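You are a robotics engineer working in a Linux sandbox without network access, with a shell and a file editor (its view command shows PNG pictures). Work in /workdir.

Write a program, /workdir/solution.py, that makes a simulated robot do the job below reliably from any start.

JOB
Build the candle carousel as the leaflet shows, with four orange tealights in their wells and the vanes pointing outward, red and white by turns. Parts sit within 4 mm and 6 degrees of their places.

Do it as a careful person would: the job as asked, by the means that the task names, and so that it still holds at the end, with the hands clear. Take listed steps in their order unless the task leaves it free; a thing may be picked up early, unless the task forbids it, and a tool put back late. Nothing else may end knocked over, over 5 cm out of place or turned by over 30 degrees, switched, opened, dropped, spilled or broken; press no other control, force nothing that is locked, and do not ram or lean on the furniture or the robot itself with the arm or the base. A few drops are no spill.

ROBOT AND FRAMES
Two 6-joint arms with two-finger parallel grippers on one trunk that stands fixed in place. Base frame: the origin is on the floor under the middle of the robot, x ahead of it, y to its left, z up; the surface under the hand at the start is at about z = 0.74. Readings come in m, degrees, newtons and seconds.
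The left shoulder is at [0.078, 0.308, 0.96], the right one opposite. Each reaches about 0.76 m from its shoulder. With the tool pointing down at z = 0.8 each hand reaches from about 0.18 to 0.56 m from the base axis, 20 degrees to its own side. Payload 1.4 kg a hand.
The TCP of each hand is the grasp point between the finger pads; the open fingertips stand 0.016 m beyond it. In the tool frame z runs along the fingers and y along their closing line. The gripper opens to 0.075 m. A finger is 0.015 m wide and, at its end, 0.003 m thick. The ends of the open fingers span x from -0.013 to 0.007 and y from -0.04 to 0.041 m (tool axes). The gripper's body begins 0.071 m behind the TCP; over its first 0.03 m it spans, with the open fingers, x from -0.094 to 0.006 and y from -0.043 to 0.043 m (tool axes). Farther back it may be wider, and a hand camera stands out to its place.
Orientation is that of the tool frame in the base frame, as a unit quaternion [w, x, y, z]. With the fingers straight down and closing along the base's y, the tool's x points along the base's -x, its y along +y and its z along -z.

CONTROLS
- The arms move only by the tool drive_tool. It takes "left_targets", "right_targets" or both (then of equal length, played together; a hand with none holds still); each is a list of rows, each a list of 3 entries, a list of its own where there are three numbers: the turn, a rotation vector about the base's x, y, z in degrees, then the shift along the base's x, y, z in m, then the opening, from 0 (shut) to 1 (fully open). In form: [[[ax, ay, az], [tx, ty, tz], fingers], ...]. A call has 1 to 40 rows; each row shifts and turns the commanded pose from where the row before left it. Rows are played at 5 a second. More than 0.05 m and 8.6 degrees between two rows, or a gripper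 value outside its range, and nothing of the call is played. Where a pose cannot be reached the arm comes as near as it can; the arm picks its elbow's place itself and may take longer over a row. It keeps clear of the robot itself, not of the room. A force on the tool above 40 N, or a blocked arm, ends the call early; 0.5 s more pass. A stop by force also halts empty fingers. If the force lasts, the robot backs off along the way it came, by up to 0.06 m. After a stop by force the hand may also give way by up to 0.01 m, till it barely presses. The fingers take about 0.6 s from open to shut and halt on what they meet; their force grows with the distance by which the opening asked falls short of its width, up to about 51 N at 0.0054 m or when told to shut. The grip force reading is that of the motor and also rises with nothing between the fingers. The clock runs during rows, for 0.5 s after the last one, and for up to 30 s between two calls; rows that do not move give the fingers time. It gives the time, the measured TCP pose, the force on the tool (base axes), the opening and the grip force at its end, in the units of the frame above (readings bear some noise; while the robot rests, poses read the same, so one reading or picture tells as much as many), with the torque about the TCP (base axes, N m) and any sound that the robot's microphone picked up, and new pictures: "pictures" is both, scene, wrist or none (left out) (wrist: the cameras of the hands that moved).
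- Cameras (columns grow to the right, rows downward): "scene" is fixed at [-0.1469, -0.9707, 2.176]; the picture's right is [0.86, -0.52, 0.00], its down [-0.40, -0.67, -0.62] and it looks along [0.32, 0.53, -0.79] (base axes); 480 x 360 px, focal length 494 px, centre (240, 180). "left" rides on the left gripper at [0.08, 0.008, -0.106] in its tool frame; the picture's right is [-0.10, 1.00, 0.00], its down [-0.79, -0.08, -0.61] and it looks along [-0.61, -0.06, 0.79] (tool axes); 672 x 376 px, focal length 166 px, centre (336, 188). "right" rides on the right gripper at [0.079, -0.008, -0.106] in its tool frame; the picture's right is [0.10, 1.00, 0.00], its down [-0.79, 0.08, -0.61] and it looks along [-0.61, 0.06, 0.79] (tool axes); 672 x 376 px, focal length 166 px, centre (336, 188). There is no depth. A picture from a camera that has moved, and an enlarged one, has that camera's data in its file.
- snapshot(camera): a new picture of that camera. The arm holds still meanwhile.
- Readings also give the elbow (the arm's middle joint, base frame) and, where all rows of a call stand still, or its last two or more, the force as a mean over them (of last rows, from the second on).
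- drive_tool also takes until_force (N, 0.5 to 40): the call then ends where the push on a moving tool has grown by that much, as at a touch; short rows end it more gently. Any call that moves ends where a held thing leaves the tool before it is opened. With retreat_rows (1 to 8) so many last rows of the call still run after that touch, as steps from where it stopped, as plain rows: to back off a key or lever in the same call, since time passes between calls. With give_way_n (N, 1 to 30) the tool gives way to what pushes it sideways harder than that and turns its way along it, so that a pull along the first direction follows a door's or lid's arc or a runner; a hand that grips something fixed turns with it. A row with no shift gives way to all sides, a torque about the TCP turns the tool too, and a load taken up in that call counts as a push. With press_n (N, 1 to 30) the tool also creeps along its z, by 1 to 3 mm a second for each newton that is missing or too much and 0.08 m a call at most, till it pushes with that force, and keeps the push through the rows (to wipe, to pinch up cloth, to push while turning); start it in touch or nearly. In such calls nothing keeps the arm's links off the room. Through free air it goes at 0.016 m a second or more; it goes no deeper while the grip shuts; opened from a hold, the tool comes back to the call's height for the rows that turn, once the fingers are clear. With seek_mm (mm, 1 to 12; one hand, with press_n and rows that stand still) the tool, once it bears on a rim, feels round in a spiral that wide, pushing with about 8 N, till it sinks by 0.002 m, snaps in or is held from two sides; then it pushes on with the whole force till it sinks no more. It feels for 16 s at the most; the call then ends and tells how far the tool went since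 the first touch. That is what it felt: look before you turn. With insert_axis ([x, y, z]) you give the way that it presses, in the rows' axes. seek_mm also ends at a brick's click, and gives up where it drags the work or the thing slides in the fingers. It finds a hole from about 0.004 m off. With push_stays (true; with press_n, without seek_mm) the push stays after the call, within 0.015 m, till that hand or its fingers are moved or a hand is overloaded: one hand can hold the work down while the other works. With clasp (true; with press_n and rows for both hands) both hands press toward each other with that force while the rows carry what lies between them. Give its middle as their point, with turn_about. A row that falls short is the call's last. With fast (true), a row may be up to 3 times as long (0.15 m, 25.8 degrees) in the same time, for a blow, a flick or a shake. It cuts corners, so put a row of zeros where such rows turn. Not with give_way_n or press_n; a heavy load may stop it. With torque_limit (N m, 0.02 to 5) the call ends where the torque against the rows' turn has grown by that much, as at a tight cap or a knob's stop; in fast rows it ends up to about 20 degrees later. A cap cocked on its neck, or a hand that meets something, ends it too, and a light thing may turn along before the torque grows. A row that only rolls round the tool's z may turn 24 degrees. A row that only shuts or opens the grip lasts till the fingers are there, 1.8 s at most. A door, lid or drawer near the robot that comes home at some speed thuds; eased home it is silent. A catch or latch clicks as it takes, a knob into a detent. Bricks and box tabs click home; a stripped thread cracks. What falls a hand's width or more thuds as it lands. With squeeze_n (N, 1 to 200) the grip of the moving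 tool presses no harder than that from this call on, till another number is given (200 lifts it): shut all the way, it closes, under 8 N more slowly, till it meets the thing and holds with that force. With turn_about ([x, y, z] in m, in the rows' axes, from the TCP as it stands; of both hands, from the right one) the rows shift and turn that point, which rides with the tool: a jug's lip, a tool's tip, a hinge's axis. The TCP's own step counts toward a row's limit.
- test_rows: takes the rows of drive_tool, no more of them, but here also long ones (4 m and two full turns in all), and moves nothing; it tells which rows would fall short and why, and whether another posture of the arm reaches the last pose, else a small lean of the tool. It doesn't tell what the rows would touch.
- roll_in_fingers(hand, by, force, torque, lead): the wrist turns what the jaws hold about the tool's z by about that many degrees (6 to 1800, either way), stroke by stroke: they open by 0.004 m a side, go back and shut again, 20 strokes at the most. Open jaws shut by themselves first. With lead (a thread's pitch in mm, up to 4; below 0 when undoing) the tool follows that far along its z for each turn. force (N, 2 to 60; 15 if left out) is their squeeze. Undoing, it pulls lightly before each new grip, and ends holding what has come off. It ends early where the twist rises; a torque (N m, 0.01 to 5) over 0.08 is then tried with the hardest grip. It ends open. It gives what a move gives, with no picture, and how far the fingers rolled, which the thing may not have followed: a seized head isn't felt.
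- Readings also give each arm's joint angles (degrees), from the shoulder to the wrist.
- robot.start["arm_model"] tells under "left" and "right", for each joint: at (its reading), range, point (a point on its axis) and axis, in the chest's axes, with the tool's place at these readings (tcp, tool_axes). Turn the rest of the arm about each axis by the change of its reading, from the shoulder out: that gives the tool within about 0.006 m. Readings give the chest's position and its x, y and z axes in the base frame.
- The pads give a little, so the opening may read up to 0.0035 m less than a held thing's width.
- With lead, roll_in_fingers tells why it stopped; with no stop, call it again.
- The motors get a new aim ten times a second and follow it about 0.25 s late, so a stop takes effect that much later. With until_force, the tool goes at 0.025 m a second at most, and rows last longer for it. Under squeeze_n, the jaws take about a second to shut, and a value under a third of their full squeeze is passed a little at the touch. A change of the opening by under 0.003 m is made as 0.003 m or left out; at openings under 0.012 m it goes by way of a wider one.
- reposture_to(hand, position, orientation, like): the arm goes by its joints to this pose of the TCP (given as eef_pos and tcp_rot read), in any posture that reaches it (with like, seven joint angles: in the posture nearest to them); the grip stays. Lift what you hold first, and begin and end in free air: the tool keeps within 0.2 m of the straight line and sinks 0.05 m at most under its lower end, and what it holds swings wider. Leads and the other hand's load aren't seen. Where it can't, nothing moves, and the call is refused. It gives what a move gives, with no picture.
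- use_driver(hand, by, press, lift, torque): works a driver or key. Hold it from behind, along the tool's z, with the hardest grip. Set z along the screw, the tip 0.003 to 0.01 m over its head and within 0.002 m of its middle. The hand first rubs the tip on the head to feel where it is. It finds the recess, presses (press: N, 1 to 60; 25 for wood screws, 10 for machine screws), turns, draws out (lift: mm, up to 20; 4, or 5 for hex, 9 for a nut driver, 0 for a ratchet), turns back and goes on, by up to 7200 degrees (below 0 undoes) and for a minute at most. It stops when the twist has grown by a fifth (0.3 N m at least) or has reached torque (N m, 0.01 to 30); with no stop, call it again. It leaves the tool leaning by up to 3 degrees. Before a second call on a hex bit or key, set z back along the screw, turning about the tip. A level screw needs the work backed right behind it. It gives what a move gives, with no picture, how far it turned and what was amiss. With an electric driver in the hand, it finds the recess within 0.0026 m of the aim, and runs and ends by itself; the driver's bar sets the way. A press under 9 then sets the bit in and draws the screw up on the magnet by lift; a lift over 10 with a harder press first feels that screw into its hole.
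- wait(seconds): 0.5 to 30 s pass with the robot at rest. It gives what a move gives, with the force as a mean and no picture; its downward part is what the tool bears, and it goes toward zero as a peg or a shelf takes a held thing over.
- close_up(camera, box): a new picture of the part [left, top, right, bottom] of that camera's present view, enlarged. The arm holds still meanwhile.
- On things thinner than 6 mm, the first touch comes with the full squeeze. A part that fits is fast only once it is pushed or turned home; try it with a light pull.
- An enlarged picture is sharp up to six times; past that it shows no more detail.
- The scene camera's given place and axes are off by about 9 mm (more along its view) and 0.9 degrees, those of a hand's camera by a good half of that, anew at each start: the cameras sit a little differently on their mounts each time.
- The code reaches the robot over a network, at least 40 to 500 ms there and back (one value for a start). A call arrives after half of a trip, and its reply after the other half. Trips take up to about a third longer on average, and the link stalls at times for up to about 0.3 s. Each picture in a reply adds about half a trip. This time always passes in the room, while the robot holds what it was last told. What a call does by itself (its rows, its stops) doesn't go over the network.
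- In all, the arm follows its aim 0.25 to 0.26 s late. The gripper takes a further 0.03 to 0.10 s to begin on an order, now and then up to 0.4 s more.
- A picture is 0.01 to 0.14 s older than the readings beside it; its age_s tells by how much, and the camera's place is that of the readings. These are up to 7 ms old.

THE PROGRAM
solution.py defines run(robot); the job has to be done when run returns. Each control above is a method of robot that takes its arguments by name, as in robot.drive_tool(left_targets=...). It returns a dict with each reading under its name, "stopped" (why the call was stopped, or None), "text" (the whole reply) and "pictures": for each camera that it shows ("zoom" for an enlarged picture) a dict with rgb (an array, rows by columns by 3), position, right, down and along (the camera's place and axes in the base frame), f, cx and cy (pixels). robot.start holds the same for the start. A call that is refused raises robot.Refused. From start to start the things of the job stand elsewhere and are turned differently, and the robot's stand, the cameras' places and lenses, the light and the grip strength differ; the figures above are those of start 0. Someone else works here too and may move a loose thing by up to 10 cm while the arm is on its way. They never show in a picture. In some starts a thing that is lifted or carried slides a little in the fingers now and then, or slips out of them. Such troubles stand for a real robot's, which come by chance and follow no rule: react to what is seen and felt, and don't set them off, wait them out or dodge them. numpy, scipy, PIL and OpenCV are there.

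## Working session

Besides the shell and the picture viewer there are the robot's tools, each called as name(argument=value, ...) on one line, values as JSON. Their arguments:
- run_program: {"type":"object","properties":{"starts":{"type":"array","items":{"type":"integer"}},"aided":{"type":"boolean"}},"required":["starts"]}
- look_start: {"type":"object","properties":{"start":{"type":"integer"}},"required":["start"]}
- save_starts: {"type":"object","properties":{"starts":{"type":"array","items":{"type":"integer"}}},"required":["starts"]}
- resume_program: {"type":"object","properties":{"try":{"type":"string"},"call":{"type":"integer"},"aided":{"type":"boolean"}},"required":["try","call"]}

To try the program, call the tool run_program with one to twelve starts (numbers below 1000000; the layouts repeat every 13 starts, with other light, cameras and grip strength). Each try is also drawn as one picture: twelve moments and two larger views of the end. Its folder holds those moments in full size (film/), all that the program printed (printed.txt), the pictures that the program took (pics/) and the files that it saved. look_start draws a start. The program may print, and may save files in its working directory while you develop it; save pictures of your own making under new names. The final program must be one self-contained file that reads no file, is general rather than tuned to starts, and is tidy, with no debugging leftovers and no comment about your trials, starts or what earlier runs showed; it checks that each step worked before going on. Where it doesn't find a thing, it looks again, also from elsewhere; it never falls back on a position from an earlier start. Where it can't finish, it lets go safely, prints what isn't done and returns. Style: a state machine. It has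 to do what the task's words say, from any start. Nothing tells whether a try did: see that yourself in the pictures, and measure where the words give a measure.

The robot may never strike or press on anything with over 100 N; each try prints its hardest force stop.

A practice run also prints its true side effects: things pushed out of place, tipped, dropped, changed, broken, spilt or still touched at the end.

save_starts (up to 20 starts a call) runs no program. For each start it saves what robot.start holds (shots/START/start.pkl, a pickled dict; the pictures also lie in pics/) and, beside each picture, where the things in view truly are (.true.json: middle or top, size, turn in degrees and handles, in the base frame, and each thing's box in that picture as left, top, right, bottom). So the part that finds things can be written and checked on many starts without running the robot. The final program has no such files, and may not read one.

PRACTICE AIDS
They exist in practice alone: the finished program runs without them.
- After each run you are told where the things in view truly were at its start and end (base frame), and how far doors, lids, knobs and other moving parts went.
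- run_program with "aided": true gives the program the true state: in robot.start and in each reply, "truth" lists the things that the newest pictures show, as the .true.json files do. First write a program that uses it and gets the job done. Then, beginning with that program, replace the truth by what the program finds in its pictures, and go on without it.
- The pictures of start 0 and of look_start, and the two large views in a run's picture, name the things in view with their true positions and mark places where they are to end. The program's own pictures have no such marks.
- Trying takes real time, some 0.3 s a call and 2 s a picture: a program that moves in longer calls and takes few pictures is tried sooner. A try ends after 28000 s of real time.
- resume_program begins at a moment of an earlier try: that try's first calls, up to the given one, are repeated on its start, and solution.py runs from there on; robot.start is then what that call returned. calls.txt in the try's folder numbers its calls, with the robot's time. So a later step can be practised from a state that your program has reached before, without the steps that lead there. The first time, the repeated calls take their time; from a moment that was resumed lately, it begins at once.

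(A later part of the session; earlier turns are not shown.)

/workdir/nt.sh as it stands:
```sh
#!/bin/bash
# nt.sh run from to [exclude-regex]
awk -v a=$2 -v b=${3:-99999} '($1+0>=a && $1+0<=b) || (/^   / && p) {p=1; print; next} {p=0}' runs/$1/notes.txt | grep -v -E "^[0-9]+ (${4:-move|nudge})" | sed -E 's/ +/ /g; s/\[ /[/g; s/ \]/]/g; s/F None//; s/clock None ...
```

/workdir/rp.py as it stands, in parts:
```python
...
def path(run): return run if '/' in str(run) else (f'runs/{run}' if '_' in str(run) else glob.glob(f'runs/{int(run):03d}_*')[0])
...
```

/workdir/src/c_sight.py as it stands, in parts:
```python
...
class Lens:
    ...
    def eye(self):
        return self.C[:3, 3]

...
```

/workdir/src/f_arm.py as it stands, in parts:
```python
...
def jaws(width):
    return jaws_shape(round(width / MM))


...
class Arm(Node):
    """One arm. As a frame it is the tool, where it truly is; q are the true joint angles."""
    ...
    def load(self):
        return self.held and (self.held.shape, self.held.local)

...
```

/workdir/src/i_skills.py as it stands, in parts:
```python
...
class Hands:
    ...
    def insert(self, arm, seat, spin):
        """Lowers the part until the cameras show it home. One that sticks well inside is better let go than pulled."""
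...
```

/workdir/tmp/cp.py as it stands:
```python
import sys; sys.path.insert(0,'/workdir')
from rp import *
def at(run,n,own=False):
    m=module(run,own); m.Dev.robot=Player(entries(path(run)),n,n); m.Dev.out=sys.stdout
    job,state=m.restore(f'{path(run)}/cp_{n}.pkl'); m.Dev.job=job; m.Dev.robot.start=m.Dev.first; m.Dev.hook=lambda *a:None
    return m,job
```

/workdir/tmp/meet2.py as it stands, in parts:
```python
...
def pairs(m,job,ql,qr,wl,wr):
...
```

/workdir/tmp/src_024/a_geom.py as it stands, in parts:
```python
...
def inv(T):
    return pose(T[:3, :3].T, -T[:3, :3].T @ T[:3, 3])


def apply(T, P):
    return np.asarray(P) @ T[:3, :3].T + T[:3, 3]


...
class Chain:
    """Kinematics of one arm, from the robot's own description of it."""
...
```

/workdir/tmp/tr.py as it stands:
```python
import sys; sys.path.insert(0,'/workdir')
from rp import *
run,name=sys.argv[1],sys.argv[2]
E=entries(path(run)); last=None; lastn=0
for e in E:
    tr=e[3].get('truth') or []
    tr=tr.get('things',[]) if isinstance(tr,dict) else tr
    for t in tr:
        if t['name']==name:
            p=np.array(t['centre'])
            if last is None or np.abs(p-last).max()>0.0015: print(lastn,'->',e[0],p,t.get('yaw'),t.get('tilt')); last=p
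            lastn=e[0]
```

```bash
cd /workdir && cat > tmp/meet3.py <<'E'
import sys; sys.path.insert(0,'/workdir/tmp')
from meet2 import *
D=pickle.load(open('/workdir/tmp/meet.pkl','rb'))
res=[]
for run in D:
    if run<'027': continue
    try: m,job=at(run,0)
    except Exception as e: print(run,'skip'); continue
    last=None
    st={}
    for line in open(f'/workdir/runs/{run}/notes.txt'):
        p=line.split()
        if len(p)>3 and p[1]=='state': st[int(p[0])]=p[2]+' '+p[3]
    keys=sorted(st)
    best={}
    for n,ql,qr,wl,wr,t in D[run]:
        key=(tuple(np.round(np.array(ql)/2)),tuple(np.round(np.array(qr)/2)))
        if key==last: continue
        last=key
        o=pairs(m,job,np.array(ql)[m.Chain.JOINTS]*m.RAD,np.array(qr)[m.Chain.JOINTS]*m.RAD,wl,wr)
        ob={k:v for k,v in o.items() if k.endswith('-b') or k.startswith('bb')}
        k=min(ob,key=ob.get)
        s=max([x for x in keys if x<n],default=0)
        if ob[k]<0.02 and (s not in best or ob[k]<best[s][0]): best[s]=(ob[k],k,n,st.get(s),bool(t))
    res+=[(v[0],run)+v[1:] for v in best.values()]
res.sort()
for r in res[:70]: print(round(r[0]*1000),*r[1:])
print(len(res))
E
time ./py tmp/meet3.py
```

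```text
028_start16 skip
030_start1304 skip
031_start1307 skip
-26 033_start1504 Ljaw-b 316 FIT tree False
-22 027_start23 Rjaw-b 615 FIT white False
-22 027_start17 Ljaw-b 647 FIT red False
-21 033_start1501 Ljaw-b 327 FIT tree False
-20 027_start23 Rjaw-b 746 FIT red False
-20 029_start1306 Rjaw-b 442 FIT red False
-20 033_start1505 Rjaw-b 324 FIT tree False
-19 033_start1501 Ljaw-b 313 FIT tree False
-19 029_start1309 Rjaw-b 576 FIT white False
-19 029_start1310 Rjaw-b 501 FIT white False
-19 029_start1309 Ljaw-b 309 FIT tree False
-18 033_start1512 Rjaw-b 974 RECOVER red False
-17 027_start15 Rjaw-b 601 FIT white False
-17 029_start1301 Ljaw-b 183 FIT tealight False
-17 033_start1512 Rjaw-b 399 FIT tree False
-17 029_start1310 Rjaw-b 750 FIT white False
-16 029_start1310 Rjaw-b 851 FIT red False
-16 027_start23 Rjaw-b 1176 FIT red False
-16 032_start1414 Rjaw-b 623 FIT red False
-16 033_start1512 Rjaw-b 791 FIT white False
-16 027_start24 Ljaw-b 212 FIT tealight False
-16 032_start1407 Rjaw-b 1023 FIT white False
-16 033_start1513 Rjaw-b 460 FIT red False
-15 029_start1305 Rjaw-b 622 RECOVER white False
-15 033_start1513 Rjaw-b 508 FIT white False
-15 033_start1501 Rjaw-b 572 FIT white False
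-15 029_start1302 Rjaw-b 577 FIT red False
-15 029_start1301 Ljaw-b 297 FIT spindle False
-15 033_start1505 Rjaw-b 464 FIT white False
-15 033_start1512 Ljaw-b 1103 FIT red False
-15 033_start1511 Rjaw-b 720 FIT red False
-15 029_start1305 Rjaw-b 602 FIT white False
-15 033_start1510 Rjaw-b 625 FIT white False
-15 032_start1405 Ljaw-b 308 FIT spindle False
-15 033_start1509 Rjaw-b 648 CARRY red False
-15 027_start24 Rjaw-b 759 FIT white False
-15 029_start1306 Ljaw-b 308 FIT tree False
-14 029_start1302 Ljaw-b 352 FIT tree False
-14 033_start1504 Ljaw-b 384 FIT hub False
-14 033_start1505 Ljaw-b 372 FIT hub False
-14 032_start1402 Rjaw-b 452 FIT white False
-14 033_start1504 Ljaw-b 71 FIT tealight False
-14 032_start1407 Ljaw-b 544 FIT white False
-14 029_start1310 Rjaw-b 352 FIT tree False
-14 033_start1509 Rjaw-b 579 FIT white False
-14 029_start1306 Ljaw-b 692 FIT finial False
-14 033_start1501 Ljaw-b 322 RECOVER tree False
-14 032_start1404 Ljaw-b 90 FIT tealight False
-14 027_start15 Ljaw-b 213 FIT tealight False
-14 032_start1410 Ljaw-b 340 FIT tree False
-13 027_start21 Rjaw-b 408 FIT tree False
-13 032_start1410 Ljaw-b 309 FIT spindle False
-13 029_start1311 Ljaw-b 160 FIT tealight False
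-13 032_start1409 Rjaw-b 737 FIT white False
-13 032_start1410 Ljaw-b 131 FIT tealight False
-13 032_start1412 Ljaw-b 121 FIT tealight False
-13 027_start17 Ljaw-b 559 FIT white False
-13 027_start24 Rjaw-b 525 FIT red False
-12 032_start1410 Ljaw-b 399 FIT hub False
-12 032_start1405 Rjaw-b 788 FIT white False
-12 032_start1403 Rjaw-b 733 FIT white False
-11 032_start1408 Rjaw-b 415 FIT tree False
-11 027_start23 Rjaw-b 975 FIT white False
-11 033_start1504 Rjaw-b 620 FIT white False
-11 029_start1309 Ljaw-b 93 FIT tealight False
-11 029_start1306 Ljaw-b 119 FIT tealight False
-11 033_start1504 Rjaw-b 701 FIT red False
-11 029_start1303 Rjaw-b 260 FIT tealight False
-10 033_start1509 Ljaw-b 125 FIT tealight False
-10 029_start1306 Ljaw-b 221 FIT tealight False
290
real	0m39.047s
user	0m37.975s
sys	0m0.736s
```

```bash
cd /workdir && cat src/b_shapes.py && sed -n 90,186p src/a_geom.py
```

```text
# ---------------------------------------------------------------- shapes

MM = 0.001

# How a colour falls when an edge is crossed from the inside; 'any' takes every step.
TONES = {'any': (0, 0, 0), 'red': (0.9, -1.2, 0), 'yellow': (0, 1.1, -1.5), 'green': (-1.5, 1.4, 0),
         'warm': (1.0, 0, -1.1), 'dark': (-0.33, -0.33, -0.33)}
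TONE_WAYS = np.array(list(TONES.values()))


class Shape:
    """A body as convex pieces (for hiding and bumping) and sampled edges (for fitting), drawn in mm.
    step is the spacing of the samples, vague by how much it may look too large or too small."""

    def __init__(self, step=1.5, vague=0.12):
        self.vague = vague * MM
        self.step, self.hulls, self.cones, self.rows, self.pieces, self.skin = step, [], [], [], [], []

    def line(self, a, b, n1, n2, out, tone):
        """A straight edge between the faces with normals n1 and n2."""
        a, b = np.array(a, float), np.array(b, float)
        for s in self.spread(np.linalg.norm(b - a)):
            self.rows.append(np.r_[(a + s * (b - a)) * MM, unit(b - a), n1, n2, out, list(TONES).index(tone)])

    def spread(self, length):
        n = int(length / self.step + 0.3)
        return (np.arange(n) + 0.8) / (n + 0.6)

    def circle(self, centre, r, n1=(0, 1), n2=(0, 1), out=1, tone='any'):
        """A level circle; the normals of its faces are given as (outward, upward)."""
        n = max(12, int(2 * math.pi * r / self.step))
        for e in map(heading, (np.arange(n) + 0.5) * 2 * math.pi / n):
            f1, f2 = unit(n1[0] * e + n1[1] * EZ), unit(n2[0] * e + n2[1] * EZ)
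            away = out * e if n1 == n2 else f1 + f2
            self.rows.append(np.r_[(centre + r * e) * MM, cross(EZ, e), f1, f2, away, list(TONES).index(tone)])

    def socket(self, centre, way, half=4.28):
        """The mouth of a square hole in a level face."""
        corners = [centre + half * (a * way + b * cross(EZ, way)) for a, b in ((-1, -1), (1, -1), (1, 1), (-1, 1))]
        for a, b in zip(corners, corners[1:] + corners[:1]):
            self.line(a, b, EZ, EZ, a + b - 2 * np.array(centre), 'dark')

    def solid(self, corners, ridges=()):
        """A convex piece; points along its ridges stand for it when it is tested against another."""
        corners = np.array(corners, float) * MM
        planes = ConvexHull(corners).equations
        self.hulls.append(planes[np.unique(np.round(planes, 5) + 0.0, axis=0, return_index=True)[1]])
        self.pieces.append(corners)
        for i, j in ridges:
            n = int(np.linalg.norm(corners[i] - corners[j]) / (3 * self.step * MM)) + 2
            self.skin.append(np.linspace(corners[i], corners[j], n))

    def prism(self, lower, upper, tone='any', keep=None):
        """The body between two matching convex polygons; keep(a, b) tells which edges show in pictures."""
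        lower, upper = np.array(lower, float), np.array(upper, float)
        middle, n = np.vstack([lower, upper]).mean(0), len(lower)
        rings = [(k + i, k + (i + 1) % n) for k in (0, n) for i in range(n)]
        self.solid(np.vstack([lower, upper]), rings + [(i, n + i) for i in range(n)])

        def face(a, b, c):
            v = unit(cross(b - a, c - a))
            return v if v @ (a - middle) > 0 else -v

        sides = [face(lower[i], lower[(i + 1) % n], upper[i]) for i in range(n)]
        for i in range(n):
            edges = [(lower[i], upper[i], sides[i - 1])]
            edges += [(ring[i], ring[(i + 1) % n], face(*ring[:3])) for ring in (lower, upper)]
            for a, b, other in edges:
                if tone and (keep is None or keep(a, b)):
                    self.line(a, b, other, sides[i], other + sides[i], tone)

    def box(self, low, high, tone='any', keep=None):
        ring = [(low[0], low[1]), (high[0], low[1]), (high[0], high[1]), (low[0], high[1])]
        self.prism([(*c, low[2]) for c in ring], [(*c, high[2]) for c in ring], tone, keep)

    def turned(self, profile, tone='any', rims=True):
        """A body of revolution about z; profile lists (radius, height) from the bottom up."""
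        points = [(0.0, profile[0][1])] + list(profile) + [(0.0, profile[-1][1])]
        normals = [tuple(unit([z1 - z0, r0 - r1])) for (r0, z0), (r1, z1) in zip(points, points[1:])]
        for (r, z), n1, n2 in zip(profile, normals, normals[1:]):
            if rims and n1[0] * n2[1] - n1[1] * n2[0] > 0:
                self.circle(z * EZ, r, n1, n2, tone=tone)
        for (r0, z0), (r1, z1) in zip(profile, profile[1:]):
            if z1 > z0:
                n = 8 if max(r0, r1) < 9 else 20
                around = np.array([heading(a) for a in np.arange(n) * 2 * math.pi / n])
                self.solid(np.vstack([around * r0 + z0 * EZ, around * r1 + z1 * EZ]), [(i, n + i) for i in range(n)])
                self.cones.append((r0 * MM, z0 * MM, r1 * MM, z1 * MM, self.spread(z1 - z0), list(TONES).index(tone)))

    def done(self):
        self.rows = np.array(self.rows).reshape(-1, 16)
        self.planes, self.starts = np.vstack(self.hulls), np.cumsum([0] + [len(h) for h in self.hulls[:-1]])
        self.corners = np.vstack(self.pieces)
        self.skin = np.unique(np.round(np.vstack(self.skin), 5), axis=0)
        self.low, self.high = self.corners.min(0), self.corners.max(0)
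        self.middle = (self.low + self.high) / 2
        self.radius = np.linalg.norm(self.corners - self.middle, axis=1).max()
        return self

    def hides(self, P, eye, skin=-5e-5):
        """Which points lie behind or inside the shape (grown by skin); a piece round the eye hides nothing."""
        rays = eye - P
        s = np.clip(((self.middle - P) * rays).sum(1) / (rays * rays).sum(1), 0, 1)
        hidden = np.linalg.norm(P + s[:, None] * rays - self.middle, axis=1) < self.radius + skin
        if hidden.any():
            a = P[hidden] @ self.planes[:, :3].T + self.planes[:, 3] - skin
            b = self.planes[:, :3] @ eye + self.planes[:, 3] - skin
            t = a / (a - b + 1e-15)
            enter = np.maximum.reduceat(np.where(a > 0, np.where(b > 0, 2, t), 0), self.starts, axis=1)
            leave = np.minimum.reduceat(np.where((a <= 0) & (b > 0), t, 1), self.starts, axis=1)
            hidden[hidden] = ((enter < leave) & (np.maximum.reduceat(b, self.starts) > 0)).any(1)
        return hidden

    def distance(self, P, enough, radii=0.0):
        """About how far the nearest of some balls is from the shape, if less than enough; below zero inside."""
        radii = np.broadcast_to(radii, len(P))
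        near = np.maximum(self.low - P, P - self.high).max(1) < enough + radii
        if not near.any():
            return enough
        heights = np.maximum.reduceat(P[near] @ self.planes[:, :3].T + self.planes[:, 3], self.starts, axis=1)
        return min(enough, (heights.min(1) - radii[near]).min())

    def edges(self, eye):
        """All edge samples: points, tangents, outward ways, tones, 'faces the eye', 'is outline'."""
        rows = [self.rows]
        for r0, z0, r1, z1, s, tone in self.cones:
            slope = (r1 - r0) / (z1 - z0)
            c = (r0 + slope * (eye[2] - z0)) / (math.hypot(eye[0], eye[1]) + 1e-9)
            for side in (1, -1):
                e = heading(math.atan2(eye[1], eye[0]) + side * math.acos(max(-1, min(1, c))))
                a, b = e * r0 + z0 * EZ, e * r1 + z1 * EZ
                look = unit(eye - a) * (abs(c) < 0.97)
                rest = np.concatenate([unit(b - a), look, -look, e - slope * EZ, [tone]])
                rows.append(np.hstack([a + s[:, None] * (b - a), np.tile(rest, (len(s), 1))]))
        rows = np.vstack(rows)
        P = rows[:, :3]
        look = unit(eye - P)
        f1, f2 = (look * rows[:, 6:9]).sum(1), (look * rows[:, 9:12]).sum(1)
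        flat = (rows[:, 6:9] == rows[:, 9:12]).all(1)
        return P, rows[:, 3:6], rows[:, 12:15], rows[:, 15].astype(int), np.maximum(f1, f2) > 0.03, (f1 * f2 < 0) | flat


def clearance(a, A, b, B, enough):
    """About how far the shapes a at A and b at B are apart, if less than enough."""
    if np.linalg.norm(apply(A, a.middle) - apply(B, b.middle)) > a.radius + b.radius + enough:
        return enough
    M = inv(B) @ A
    return a.distance(apply(inv(M), b.skin), b.distance(apply(M, a.skin), enough))


def block(low, high, step=10):
    s = Shape(step)
    s.box(low, high, None)
    return s.done()

def carry(arm):
    """How a nudge of a frame moves a point at the end of that arm."""
    M = np.eye(6)
    M[:3, 3:] = -skew(arm)
    return M


def turn_about(point, v):
    R = rot(v)
    return pose(R, point - R @ point)


def angle(a, b):
    return math.atan2(np.linalg.norm(cross(a, b)), np.dot(a, b))


def swing(a, b):
    """Smallest rotation vector that takes direction a to direction b."""
    return unit(cross(a, b)) * angle(a, b)


def frame(z, x):
    """Rotation with the given z axis and an x axis as near to x as it can be."""
    z = unit(z)
    y = cross(z, x)
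    y = unit(y if np.linalg.norm(y) > 1e-6 else cross(z, [0.3, 0.8, 0.5]))
    return np.column_stack([cross(y, z), y, z])


def heading(a):
    return np.array([math.cos(a), math.sin(a), 0.0])


def wrap(a, period=2 * math.pi):
    return (a + period / 2) % period - period / 2


def from_reading(p, q):
    return pose(Rotation.from_quat([q[1], q[2], q[3], q[0]]).as_matrix(), p)


class Chain:
    """Kinematics of one arm, from the robot's own description of it."""

    JOINTS = [0, 1, 3, 4, 5, 6]

    def __init__(self, model, chest):
        M, self.points, self.axes = np.eye(4), [], []
        for j in self.JOINTS:
            p, a = np.array(model['point'][j]), unit(model['axis'][j])
            self.points.append(apply(chest @ M, p))
            self.axes.append(unit((chest @ M)[:3, :3] @ a))
            M = M @ turn_about(p, -model['at'][j] * RAD * a)
        axes = np.array(model['tool_axes']).T
        self.tool = chest @ M @ pose(frame(axes[:, 2], axes[:, 0]), model['tcp'])
        self.low, self.high = np.array(model['range'])[self.JOINTS].T * RAD
        self.skews = [(skew(a), skew(a) @ skew(a)) for a in self.axes]

    def links(self, q):
        """The tool's pose, and each joint's point and axis."""
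        R, t, P, A = np.eye(3), np.zeros(3), np.empty((6, 3)), np.empty((6, 3))
        for j, (K, K2) in enumerate(self.skews):
            P[j], A[j] = R @ self.points[j] + t, R @ self.axes[j]
            R = R + R @ (math.sin(q[j]) * K + (1 - math.cos(q[j])) * K2)
            t = P[j] - R @ self.points[j]
        return pose(R, t) @ self.tool, P, A

    def forward(self, q):
        return self.links(q)[0]

    def jacobian(self, q):
        T, P, A = self.links(q)
        return T, np.vstack([np.cross(A, T[:3, 3] - P).T, A.T])

    def inverse(self, T):
        """The joint angles (elbow up) for one pose or an array of them; not a number where out of reach."""
        root, shoulder, elbow, wrist, _, roll = self.points
        hand, x, y, z = self.axes[0][2], T[..., :3, 0], T[..., :3, 1], T[..., :3, 2]
        centre = (T @ inv(self.tool) @ [roll[0], root[1], roll[2], 1])[..., :3] - root
        turn = np.arctan2(centre[..., 1], centre[..., 0])
        c, s = np.cos(turn), np.sin(turn)

        def ahead(v):
            return v[..., 0] * c + v[..., 1] * s

        pitch, link = np.arctan2(ahead(z), z[..., 2]), roll[2] - wrist[2]
        r = ahead(centre) - (shoulder[0] - root[0]) - link * np.sin(pitch)
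        h = centre[..., 2] - (shoulder[2] - root[2]) - link * np.cos(pitch)
        upper, fore = elbow[2] - shoulder[2], np.linalg.norm(wrist - elbow)
        fold = (r * r + h * h - upper ** 2 - fore ** 2) / (2 * upper * fore)
        bend = np.arccos(np.where(np.abs(fold) < 1, fold, np.nan))
        lift = np.arctan2(r, h) - np.arctan2(fore * np.sin(bend), upper + fore * fold)
        bend = bend - math.atan2(wrist[0] - elbow[0], wrist[2] - elbow[2])
        aside = np.arccos(np.clip((z[..., 1] * c - z[..., 0] * s) * hand, -1, 1))
        spin = np.arctan2(*[ahead(v) * np.cos(pitch) - v[..., 2] * np.sin(pitch) for v in (y, x)])
        return np.stack([turn * hand, lift, bend, wrap(pitch - lift - bend), aside, -hand * spin], -1)
```

```bash
cd /workdir && cat > tmp/meet2.py <<'E'
import sys,glob,re,os,pickle,functools; sys.path.insert(0,'/workdir'); sys.path.insert(0,'/workdir/tmp')
from cp import *
from scipy.spatial import cKDTree
np.set_printoptions(precision=1,suppress=True,linewidth=200)
C={}
def cloud(s,key):
    if key not in C:
        rng=np.random.default_rng(0); pts=[s.skin]
        for p in s.pieces:
            w=rng.dirichlet(np.ones(len(p))*0.15,400); pts.append(w@p)
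        pts=np.vstack(pts); C[key]=(pts[::3],cKDTree(pts))
    return C[key]
def pairs(m,job,ql,qr,wl,wr):
    L,R=job.scene.arms
    if L.side!='left': L,R=R,L
    out={}
    def balls(a,q):
        P=a.parent.local; a.parent.local=np.eye(4); r=a.balls(q); a.parent.local=P; return r
    TL,bl=balls(L,ql); TR,br=balls(R,qr)
    d=np.linalg.norm(bl[:,None]-br,axis=2)-m.Arm.RADII[:,None]-m.Arm.RADII
    out['bb%d,%d'%np.unravel_index(d.argmin(),d.shape)]=d.min()
    if d.min()>0.25: return out
    for nm,(T,w,o) in {'L':(TL,wl,br),'R':(TR,wr,bl)}.items():
        for sn,s,key in (('jaw',m.jaws(w),round(w*1000)),('palm',m.PALM,'p')):
            d=cloud(s,key)[1].query(m.apply(m.inv(T),o))[0]-m.Arm.RADII
            out[nm+sn+'-b%d'%d.argmin()]=d.min()
    for sn,s,key in (('jaw',m.jaws(wl),round(wl*1000)),('palm',m.PALM,'p')):
        for tn,t,k2 in (('jaw',m.jaws(wr),round(wr*1000)),('palm',m.PALM,'p')):
            out['L'+sn+'-R'+tn]=min(0.1,cloud(s,key)[1].query(m.apply(m.inv(TL)@TR,cloud(t,k2)[0]),distance_upper_bound=0.06)[0].min())
    return out
if __name__=='__main__':
  D=pickle.load(open('/workdir/tmp/meet.pkl','rb'))
  for run,ns in (('033_start1501',(316,317,318,321,322,323)),('033_start1503',(982,985,986,989)),('033_start1508',(570,572,573))):
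    m,job=at(run,0)
    for n,ql,qr,wl,wr,t in D[run]:
        if n in ns:
            o=pairs(m,job,np.array(ql)[m.Chain.JOINTS]*m.RAD,np.array(qr)[m.Chain.JOINTS]*m.RAD,wl,wr)
            print(run,n,wl,wr,{k:round(v*1000) for k,v in o.items() if v<0.06},t and t[:5])
E
./py tmp/meet2.py; sed -i "s/k.endswith('-b')/'-b' in k/; s/ob\[k\]<0.02/ob[k]<0.035/; s/res\[:70\]/res[:45]/" tmp/meet3.py; time ./py tmp/meet3.py
```

```text
033_start1501 316 0.029 0.029 {'bb9,13': 16, 'Lpalm-b13': 58, 'Rjaw-b9': 21, 'Rpalm-b9': 6, 'Ljaw-Rjaw': 12, 'Ljaw-Rpalm': 30, 'Lpalm-Rjaw': 11, 'Lpalm-Rpalm': 20} None
033_start1501 317 0.029 0.029 {'bb9,13': 16, 'Rjaw-b9': 10, 'Rpalm-b9': 3, 'Ljaw-Rjaw': 16, 'Ljaw-Rpalm': 45, 'Lpalm-Rjaw': 20, 'Lpalm-Rpalm': 31} None
033_start1501 318 0.029 0.029 {'bb9,13': 15, 'Rjaw-b9': 2, 'Rpalm-b9': 0, 'Ljaw-Rjaw': 15, 'Ljaw-Rpalm': 52, 'Lpalm-Rjaw': 22, 'Lpalm-Rpalm': 37} left 
033_start1501 321 0.029 0.029 {'bb9,13': 15, 'Rjaw-b9': 2, 'Rpalm-b9': 0, 'Ljaw-Rjaw': 15, 'Ljaw-Rpalm': 52, 'Lpalm-Rjaw': 22, 'Lpalm-Rpalm': 37} right
033_start1501 322 0.029 0.029 {'bb9,9': 23, 'Ljaw-b13': 17, 'Lpalm-b13': 26, 'Rpalm-b13': 49, 'Ljaw-Rjaw': 16, 'Ljaw-Rpalm': 7, 'Lpalm-Rjaw': 34, 'Lpalm-Rpalm': 18} None
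033_start1501 323 0.029 0.029 {} None
033_start1503 985 0.0072 0.0168 {'bb9,9': 24, 'Lpalm-b13': 59, 'Rjaw-b9': 32, 'Rpalm-b9': 11, 'Ljaw-Rjaw': 46, 'Ljaw-Rpalm': 47, 'Lpalm-Rjaw': 35, 'Lpalm-Rpalm': 33} None
033_start1503 986 0.0072 0.0168 {'bb9,9': 24, 'Lpalm-b13': 59, 'Rjaw-b9': 31, 'Rpalm-b9': 11, 'Ljaw-Rjaw': 45, 'Ljaw-Rpalm': 47, 'Lpalm-Rjaw': 34, 'Lpalm-Rpalm': 33} left 
033_start1503 989 0.0072 0.0168 {'bb9,9': 24, 'Lpalm-b13': 59, 'Rjaw-b9': 32, 'Rpalm-b9': 11, 'Ljaw-Rjaw': 45, 'Ljaw-Rpalm': 47, 'Lpalm-Rjaw': 34, 'Lpalm-Rpalm': 33} left 
033_start1508 572 0.0683 0.007 {'bb13,9': 46, 'Ljaw-b9': 8, 'Lpalm-b9': 25, 'Ljaw-Rjaw': 40, 'Ljaw-Rpalm': 34} None
033_start1508 573 0.0683 0.007 {'bb13,9': 46, 'Ljaw-b9': 8, 'Lpalm-b9': 25, 'Ljaw-Rjaw': 40, 'Ljaw-Rpalm': 34} right
028_start16 skip
030_start1304 skip
031_start1307 skip
0 033_start1501 Rpalm-b9 318 FIT tree True
3 033_start1503 Rpalm-b9 1031 RECOVER white True
4 033_start1503 Rpalm-b9 1015 RECOVER white True
5 033_start1501 Rjaw-b9 351 FIT tree False
7 029_start1306 Rpalm-b9 90 FIT tealight False
8 033_start1504 Rpalm-b9 344 FIT tree False
9 033_start1508 Ljaw-b9 571 FIT white False
9 033_start1508 Ljaw-b9 520 FIT red False
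9 033_start1509 Rjaw-b9 650 CARRY red False
10 033_start1503 Rpalm-b9 997 RECOVER white False
10 033_start1503 Rpalm-b9 991 RECOVER white False
10 029_start1301 Ljaw-b9 674 FIT red False
11 033_start1503 Rpalm-b9 985 FIT white False
12 033_start1501 Rpalm-b9 406 FIT hub False
12 032_start1405 bb9,9 515 FIT red False
13 029_start1301 Rpalm-b9 232 FIT tealight False
14 027_start16 Rpalm-b9 448 FIT white False
15 027_start24 Rpalm-b9 233 FIT tealight False
17 033_start1501 Ljaw-b13 322 RECOVER tree False
18 029_start1301 Lpalm-b9 349 FIT tree False
19 032_start1409 Rpalm-b11 324 FIT tealight False
19 032_start1414 Ljaw-b11 543 FIT white False
19 033_start1505 Rpalm-b9 138 FIT tealight False
19 033_start1502 Rpalm-b9 486 RECOVER white False
21 027_start13 bb11,9 614 FIT white False
22 033_start1501 bb9,9 572 FIT white False
23 027_start25 Lpalm-b9 493 FIT white False
23 032_start1408 bb8,9 549 PICK white False
23 032_start1402 Rpalm-b9 193 FIT tealight False
23 029_start1309 bb11,9 463 FIT red False
24 029_start1312 Ljaw-b9 480 FIT red False
24 033_start1513 bb9,9 173 FIT tealight False
24 027_start24 bb9,9 926 FIT finial False
25 033_start1504 Lpalm-b9 547 FIT white False
25 033_start1505 Ljaw-b9 331 FIT tree False
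25 032_start1411 bb11,9 540 FIT white False
25 029_start1306 Rpalm-b9 123 FIT tealight False
26 027_start23 bb10,9 1087 FIT red False
26 029_start1311 Rjaw-b9 207 FIT tealight False
28 027_start23 bb8,9 1164 FIT red False
28 032_start1407 Rpalm-b9 789 RECOVER red False
28 027_start21 Rjaw-b12 394 FIT tree False
28 027_start23 bb9,9 1145 RECOVER red False
28 029_start1311 Lpalm-b9 613 FIT red False
28 029_start1302 Rpalm-b9 356 FIT tree False
82
real	0m41.525s
user	0m40.804s
sys	0m0.600s
```

```bash
cd /workdir && W=200 ./nt.sh 033_start1508 590 700 "steer|nudge" | tail -40; ./py tmp/tr.py 033_start1508 "carousel base" | tail; grep -n -i "stop" runs/033_start1508/calls.txt | head; cat runs/033_start1508/printed.txt | tail -20 | cut -c1-250
```

```text
593 setback the right arm fell short
593 state RECOVER white vane clock 988.9 real 875 cpu 57
597 setback the right arm fell short
597 state RECOVER white vane clock 993.4 real 880 cpu 57
601 setback the right arm fell short
601 state RECOVER white vane clock 997.8 real 885 cpu 57
605 setback the right arm fell short
605 state RECOVER white vane clock 1002.2 real 891 cpu 57
609 setback the right arm fell short
609 state RECOVER white vane clock 1006.6 real 896 cpu 57
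613 setback the right arm fell short
613 state RECOVER white vane clock 1011.1 real 903 cpu 57
617 setback the right arm fell short
617 state RECOVER white vane clock 1015.5 real 910 cpu 57
621 setback the right arm fell short
621 state RECOVER white vane clock 1019.9 real 918 cpu 57
625 setback the right arm fell short
625 state RECOVER white vane clock 1024.4 real 925 cpu 57
629 setback the right arm fell short
629 state FINISH white vane clock 1028.8 real 933 cpu 57
630 move left [-36.07 -42.56 25.47 57.48 38.44 -0.28] [0.07 0.29 0.14 -0.59 -0.03 -0.01]
632 move right [-54.64 -53.07 39.8 27.88 -29.68 -29.43] [-3.75 1.25 0.16 4.52 4.68 -7.55]
0 -> 0 [ 0.471 -0.081  0.753] -163.0 0
630 -> 631 [ 0.58  -0.031  0.77 ] -98.0 14
631 -> 632 [ 0.518 -0.061  0.753] -130.0 0
SETBACK 573 the right arm fell short
SETBACK 577 the right arm fell short
SETBACK 581 the right arm fell short
SETBACK 585 the right arm fell short
SETBACK 589 the right arm fell short
SETBACK 593 the right arm fell short
SETBACK 597 the right arm fell short
SETBACK 601 the right arm fell short
SETBACK 605 the right arm fell short
SETBACK 609 the right arm fell short
SETBACK 613 the right arm fell short
SETBACK 617 the right arm fell short
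SETBACK 621 the right arm fell short
SETBACK 625 the right arm fell short
SETBACK 629 the right arm fell short
Not in place: red vane, white vane, red vane, white vane, finial (the right arm fell short).
```

```bash
cd /workdir && W=200 ./nt.sh 033_start1503 385 600 "steer|nudge|move" | head -150
```

```text
386 measure left hub ok sup 0.99 shown 1.76 r 0.19 [-0.29 -3.99 0.96 0.28 0.18 -0.1]
386 inspect hub 0.91 0.92
386 settle 1.1
386 things 
 hub [452.48 295.58 763.27] z[-0. -0. 1.] yaw -29 true[456. 290. 764.] d[-3.52 5.58 -0.73] yaw -90.0 tilt 0
387 state PLAN hub  real 529 cpu 37
387 plan hub 0 -0.47 0
387 state PICK hub  real 529 cpu 37
390 measure left hub ok sup 1.00 shown 1.79 r 0.16 [1.42 1.39 -0.07 -0.03 -0.05 0.14]
392 measure left hub ok sup 1.00 shown 1.78 r 0.15 [-0.57 -0.15 -0.52 -0.06 0.18 -0.01]
396 grasp left hub err(tool) [-0.8 0.14 0.29 -0.01 -0.12 0.08] q [1.14 33.73 113.48 14.22 90.5 1.62] G [-3.07 -1.77 -3.71] [0.3 0.17 -0.94]
397 width 56.9 59.8
399 measure left hub ok sup 1.00 shown 1.92 r 0.14 [-0.76 -0.09 0.04 0.02 0.27 -0.07]
399 state CARRY hub  real 543 cpu 37
399 carry 0.01 fit
399 state FIT hub  real 543 cpu 37
401 measure left hub ok sup 0.95 shown 1.90 r 0.13 [0.49 -0.25 -0.25 -0.12 -0.14 -0.07]
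402 measure left spindle ok sup 0.91 shown 0.46 r 0.21 [4.22 -0.52 0.78 -0.26 -0.38 -0.51]
402 measure left hub ok sup 0.94 shown 1.90 r 0.13 [0.27 -0.14 -0.16 -0.03 0.03 -0.02]
404 measure right spindle ok sup 1.00 shown 0.51 r 0.24 [1.29 -0.17 -2.7 -0.12 0.11 -0.29]
404 measure right hub NO sup 0.40 shown 1.26 r 0.19 [0.56 1.82 -1.37 0.05 -0.1 0.05]
404 track hub 1.07 0.97 [0.38 2.79 3.09 0.45 -0.62 -0.93]
405 measure left spindle ok sup 0.79 shown 0.48 r 0.21 [0.59 -0.16 -0.66 0.02 -0. 0.11]
405 measure left hub ok sup 0.97 shown 1.90 r 0.13 [0.34 -0.13 -0.2 -0.12 0.01 -0.]
408 measure right spindle ok sup 1.00 shown 0.38 r 0.24 [0.75 1.51 -1.33 0.01 0.03 -0.04]
408 measure right hub NO sup 0.68 shown 1.12 r 0.19 [0.63 0.31 -0.34 -0.12 -0.1 0.09]
408 track hub 0.95 0.88 [1.34 1.18 -0.85 0.02 -0.02 -1.35]
409 measure left spindle NO sup 0.31 shown 0.22 r 0.20 [0.61 -0.28 -0.91 0.02 -0. 0.01]
409 track spindle 0.78 0.78 [3.23 -0.65 -0.95 1.43 2.01 0.32]
409 measure left hub ok sup 0.97 shown 1.90 r 0.14 [0.16 -0.05 -0.09 -0.09 -0.03 0.06]
414 measure right spindle ok sup 1.00 shown 0.38 r 0.25 [0.65 1.23 -1.16 -0.02 -0.01 -0.03]
414 measure right hub ok sup 0.89 shown 1.08 r 0.19 [0.6 1.44 -0.54 0.01 0.05 -0.04]
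415 measure left spindle NO sup 0.41 shown 0.20 r 0.20 [-0.03 -0.04 0.02 0.02 -0.01 0.03]
415 track spindle 0.6 0.6 [1.26 -2.58 -0.87 0.09 0.96 1.65]
415 measure left hub ok sup 0.97 shown 1.90 r 0.14 [0.1 -0.03 -0.07 -0.07 0. 0.04]
419 measure right spindle ok sup 1.00 shown 0.38 r 0.25 [0.7 1.21 -1.17 -0.03 -0.02 -0.03]
419 measure right hub ok sup 0.87 shown 1.11 r 0.20 [0.39 0.48 -0.22 -0.04 -0.02 -0.05]
420 measure left spindle NO sup 0.61 shown 0.21 r 0.20 [1.26 -0.69 -1.98 0.04 -0.01 0.14]
420 track spindle 0.82 0.82 [2.19 0.11 0.09 2.84 4.93 -1.7]
420 measure left hub ok sup 0.98 shown 1.90 r 0.14 [0.03 -0.01 -0.02 -0.06 -0. 0.04]
420 enter left tip [1.5 -0.72 4.82] tilt [-0.58 -2.4 0.01] sd [0.2 0.23 0.57 0.17 0.16 1.57] q [26.43 26.13 86.34 46.26 91.14 4.47]  true[454. 103. 916.] d[-3.25 5.79 0.75] yaw -112.0 tilt 3
423 pushed left tip [-1.38 1.36 -18.29] tilt [0.72 0.35 -0.] sd [0.46 0.38 0.74 0.18 0.19 1.57] q [26.37 29.25 86.46 46.06 91.09 4.48] F [-8.0, 2.5, -0.8] true[452. 104. 894.] d[-3.41 6.52 -0.35] yaw 
425 measure right spindle ok sup 1.00 shown 0.14 r 0.25 [1.12 2.14 -2.13 -0.57 -0.37 -0.01]
425 measure right hub ok sup 0.88 shown 0.99 r 0.20 [-0.14 0.07 -0.94 -0. 0. -0.11]
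426 measure left spindle NO sup 0.00 shown 0.00 r 0.19 [0. 0. 0. 0. 0. 0.]
426 track spindle -0.0 0.0 [-0.19 -0.2 -0.1 0.38 0.39 0.96]
426 measure left hub ok sup 0.98 shown 1.90 r 0.14 [-0.01 0.03 0.03 -0.05 -0.02 0.03]
426 pushed left tip [0.14 -0.48 -18.57] tilt [1.17 0.69 0.] sd [1.04 2.03 0.64 0.89 0.49 1.86] q [26.42 29.34 86.39 45.97 91.09 4.44]  true[453. 104. 894.] d[-3.98 5.92 -0.61] yaw -112.0 tilt 0
428 state CHECK hub clock 614.5 real 581 cpu 41
429 measure left spindle NO sup 0.00 shown 0.00 r 0.22 [0. 0. 0. 0. 0. 0.]
429 track spindle 0.57 0.57 [-1.45 -0.33 -0.68 0.78 -5.1 6.96]
429 measure left hub ok sup 0.99 shown 2.16 r 0.16 [1.1 -0.48 -0.97 -0.95 -0.66 -0.01]
430 measure right spindle ok sup 0.79 shown 0.16 r 0.24 [1.83 3.5 -3.58 -0.13 0.1 0.33]
430 measure right hub ok sup 0.90 shown 1.74 r 0.21 [-0.99 0.56 0.59 -0.13 0.06 0.17]
430 seated hub [8.42 3.5] [4.56 9.09 -1.12 -2.84 1.86 -10.05] true[453. 104. 894.] d[-4.14 6.13 -0.43] yaw -112.0 tilt 1
432 measure left spindle NO sup 0.00 shown 0.00 r 0.21 [0. 0. 0. 0. 0. 0.]
432 track spindle -0.0 0.0 [-0.15 -0.84 -0.53 -0.51 1.55 0.29]
432 measure left hub ok sup 0.99 shown 2.16 r 0.16 [-3.19 -3.41 -0.5 -0.22 0.18 -0.3]
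434 measure right spindle ok sup 0.76 shown 0.14 r 0.23 [2.7 4.14 0.57 0.21 -0.19 0.18]
434 measure right hub NO sup 0.24 shown 2.16 r 0.19 [-0.15 -0.38 -0.39 -0.13 0.02 0.01]
434 track hub 1.16 1.0 [3.33 -2.63 -1.15 -0.22 -0.02 0.03]
434 surprise 94
434 seated hub [8.1 3.45] [6.68 6.86 -1.84 -2.85 1.7 -9.99] true[453. 104. 894.] d[-1.89 4.07 -1.16] yaw -112.0 tilt 1
436 measure left spindle NO sup 0.00 shown 0.10 r 0.20 [0. 0. 0. -0. 0. -0.]
436 track spindle 0.95 0.93 [1.31 2.37 -3.37 0.09 2.64 0.58]
436 measure left hub ok sup 1.00 shown 2.06 r 0.15 [-0.37 -0.31 0.76 0.04 -0.33 -0.03]
438 measure right spindle NO sup 0.53 shown 0.10 r 0.21 [1.4 2.61 0.06 0.14 -0.26 0.03]
438 track spindle 0.8 0.79 [0.5 1.68 -6.53 -1.5 0.07 -1.81]
438 measure right hub ok sup 0.99 shown 2.16 r 0.16 [-5.85 4.6 -0.23 0.13 0.26 0.39]
438 seated hub [7.47 3.33] [5.39 7.21 -1.6 -2.76 1.62 -9.94] true[453. 104. 894.] d[-3.1 4.56 -0.89] yaw -112.0 tilt 1
438 setback the hub does not sit in its place
438 state RECOVER hub  real 598 cpu 43
440 state CHOOSE hub clock 635.0 real 600 cpu 43
440 state LOCATE hub clock 635.0 real 600 cpu 43
443 inspect hub 0 0.71
443 measure left hub ok sup 1.00 shown 2.13 r 0.17 [0. -0. -0. 0. 0. 0.]
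445 measure left hub ok sup 1.00 shown 2.14 r 0.17 [-0.37 4.08 0.27 0.21 -0.11 0.14]
445 inspect hub 0.69 0.69
447 measure left hub ok sup 0.99 shown 2.13 r 0.19 [-3.7 -3.23 -0.54 -0.03 0.08 -0.26]
447 inspect hub 0.56 0.63
447 measure left hub ok sup 1.00 shown 2.13 r 0.19 [-0.01 -0.02 -0.03 0.01 -0. -0.]
449 measure left hub ok sup 0.99 shown 2.16 r 0.17 [-2.06 2.02 -0.16 0.03 0.2 0.05]
449 inspect hub 0.43 0.35
449 setback the hub is not where it was
449 state RECOVER hub  real 618 cpu 46
453 measure left base ok sup 0.99 shown 5.66 r 0.29 [0.06 1.09 0.4 0.1 -0.09 0.06]
453 state CHOOSE hub  real 625 cpu 46
455 measure left base ok sup 0.92 shown 7.00 r 0.37 [-0.32 -0.64 -0.05 -0.06 0.02 -0.09]
455 measure left leaflet ok sup 0.92 shown 1.89 r 0.55 [1. -0.39 0.8 0.17 -0.03 -0.34]
455 measure left vane board NO sup 0.00 shown 0.00 r 0.55 [0. 0. 0. 0. 0. 0.]
455 measure left spindle board NO sup 0.00 shown 0.00 r 0.36 [0. 0. 0. 0. 0. 0.]
455 find racked hub 0.67
455 find hub 0.49 [0.58 0.01 0.77]
455 find hub 0.36 [0.51 0.01 0.78]
457 measure left base ok sup 0.95 shown 5.70 r 0.27 [-1.73 2.31 -1.47 0.28 0.33 0.01]
457 measure left leaflet NO sup 0.00 shown 0.00 r 0.48 [0. 0. 0. 0. 0. 0.]
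457 measure left vane board NO sup 0.00 shown 0.00 r 0.44 [0. 0. 0. 0. 0. 0.]
457 measure left spindle board NO sup 0.00 shown 0.00 r 0.31 [0. 0. 0. 0. 0. 0.]
457 find racked hub 0.52
457 find hub 0.4 [0.58 0.06 0.77]
457 find hub 0.23 [0.53 0.02 0.78]
457 find hub 0 None
459 measure left base ok sup 0.85 shown 7.31 r 0.41 [0.03 0.58 -1.06 0.11 -0.01 -0.02]
459 measure left leaflet ok sup 0.74 shown 2.68 r 0.50 [-1.18 -0.84 -0.35 0.04 0.04 -0.26]
459 measure left vane board ok sup 0.91 shown 3.78 r 0.60 [0.26 -0.19 0.73 0.02 -0.06 -0.12]
459 measure left spindle board ok sup 1.00 shown 1.58 r 0.37 [-0.03 0.33 -0.13 0.02 -0.01 0.27]
459 find racked hub 0.62
459 find hub 0.6 [0.48 0. 0.78]
461 measure left base ok sup 0.91 shown 6.47 r 0.50 [1.68 0.31 0.75 0.12 -0.25 -0.1]
461 measure left leaflet ok sup 1.00 shown 0.25 r 0.70 [3.15 -2.19 -0.64 0.1 -0.04 -0.12]
461 measure left vane board ok sup 0.89 shown 1.16 r 0.72 [-0.02 0.22 0.28 -0.01 -0.03 -0.02]
461 measure left spindle board ok sup 1.00 shown 3.97 r 0.39 [0.32 0.11 -0.26 0.04 0.03 0.09]
461 find racked hub 0.25
461 find hub 0.34 [0.53 -0.04 0.77]
461 find hub 0.47 [0.46 -0.05 0.77]
463 measure left base ok sup 0.90 shown 3.48 r 0.45 [0.98 1.55 -0.01 0.06 -0.08 0.18]
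463 measure left leaflet NO sup 0.00 shown 0.00 r 0.66 [0. 0. 0. 0. 0. 0.]
463 measure left vane board ok sup 0.93 shown 0.53 r 0.67 [0. -0.05 -0.08 -0.01 -0.03 -0.04]
463 measure left spindle board ok sup 1.00 shown 1.87 r 0.35 [-0.27 0.21 -0.33 0.01 -0.03 0.11]
463 find racked hub 0.0
463 find hub 0.48 [0.37 -0.06 0.77]
465 measure left base NO sup 0.00 shown 0.00 r 0.40 [0. 0. 0. 0. 0. 0.]
465 measure left leaflet NO sup 0.00 shown 0.00 r 0.61 [0. 0. 0. 0. 0. 0.]
465 measure left vane board NO sup 0.00 shown 0.00 r 0.61 [0. 0. 0. 0. 0. 0.]
465 measure left spindle board ok sup 1.00 shown 1.55 r 0.32 [-0.33 -0.34 -1.13 -0.06 0.05 -0.03]
465 find racked hub 0.0
465 find hub 0.54 [0.24 0.5 0.77]
467 measure left base ok sup 0.99 shown 2.58 r 0.35 [-0.55 -0.02 -0.2 -0.09 0.05 -0.01]
467 measure left leaflet ok sup 0.83 shown 1.64 r 0.51 [0.41 -0.07 0.47 0.07 -0.03 -0.08]
467 measure left vane board NO sup 0.00 shown 0.00 r 0.55 [0. 0. 0. 0. 0. 0.]
467 measure left spindle board ok sup 0.99 shown 3.11 r 0.31 [0.16 0.15 -0.46 -0.09 0.05 0.12]
467 find racked hub 0.0
469 measure left base NO sup 0.00 shown 0.00 r 0.35 [0. 0. 0. 0. 0. 0.]
469 measure left leaflet NO sup 0.56 shown 1.02 r 0.44 [-1.4 -0.3 -0.78 0.09 0.06 -0.21]
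469 measure left vane board NO sup 0.00 shown 0.00 r 0.56 [0. 0. 0. 0. 0. 0.]
469 measure left spindle board ok sup 0.98 shown 3.36 r 0.30 [0.61 -0.77 -0.88 -0.2 -0.06 -0.01]
469 find racked hub 0.0
471 measure left base ok sup 0.92 shown 1.34 r 0.47 [0.67 1.48 0.7 0.15 -0.16 -0.05]
471 measure left leaflet NO sup 0.62 shown 1.21 r 0.62 [-0.03 -0.03 0.01 0.01 -0. -0.02]
471 measure left vane board NO sup 0.00 shown 0.00 r 0.61 [0. 0. 0. 0. 0. 0.]
471 measure left spindle board ok sup 0.99 shown 3.22 r 0.47 [-0.08 0.09 -1.01 -0.12 -0.01 0.18]
471 find racked hub 0.0
471 find hub 0.54 [0.25 0.49 0.78]
473 measure left base ok sup 0.90 shown 4.68 r 0.39 [0.27 -0.43 0.23 -0.03 -0.06 -0.]
473 measure left leaflet NO sup 0.00 shown 0.00 r 0.63 [0. 0. 0. 0. 0. 0.]
473 measure left vane board ok sup 0.97 shown 2.96 r 0.48 [-0.51 0.75 0.06 -0.02 -0.11 -0.29]
473 measure left spindle board ok sup 1.00 shown 0.24 r 0.46 [0.45 -0.15 -0.9 -0.1 -0.04 0.07]
473 find racked hub 0.0
473 find hub 0.46 [0.2 0.36 0.78]
475 measure left base ok sup 0.87 shown 5.77 r 0.36 [-2.29 0.92 -1.11 0.17 0.21 -0.13]
```

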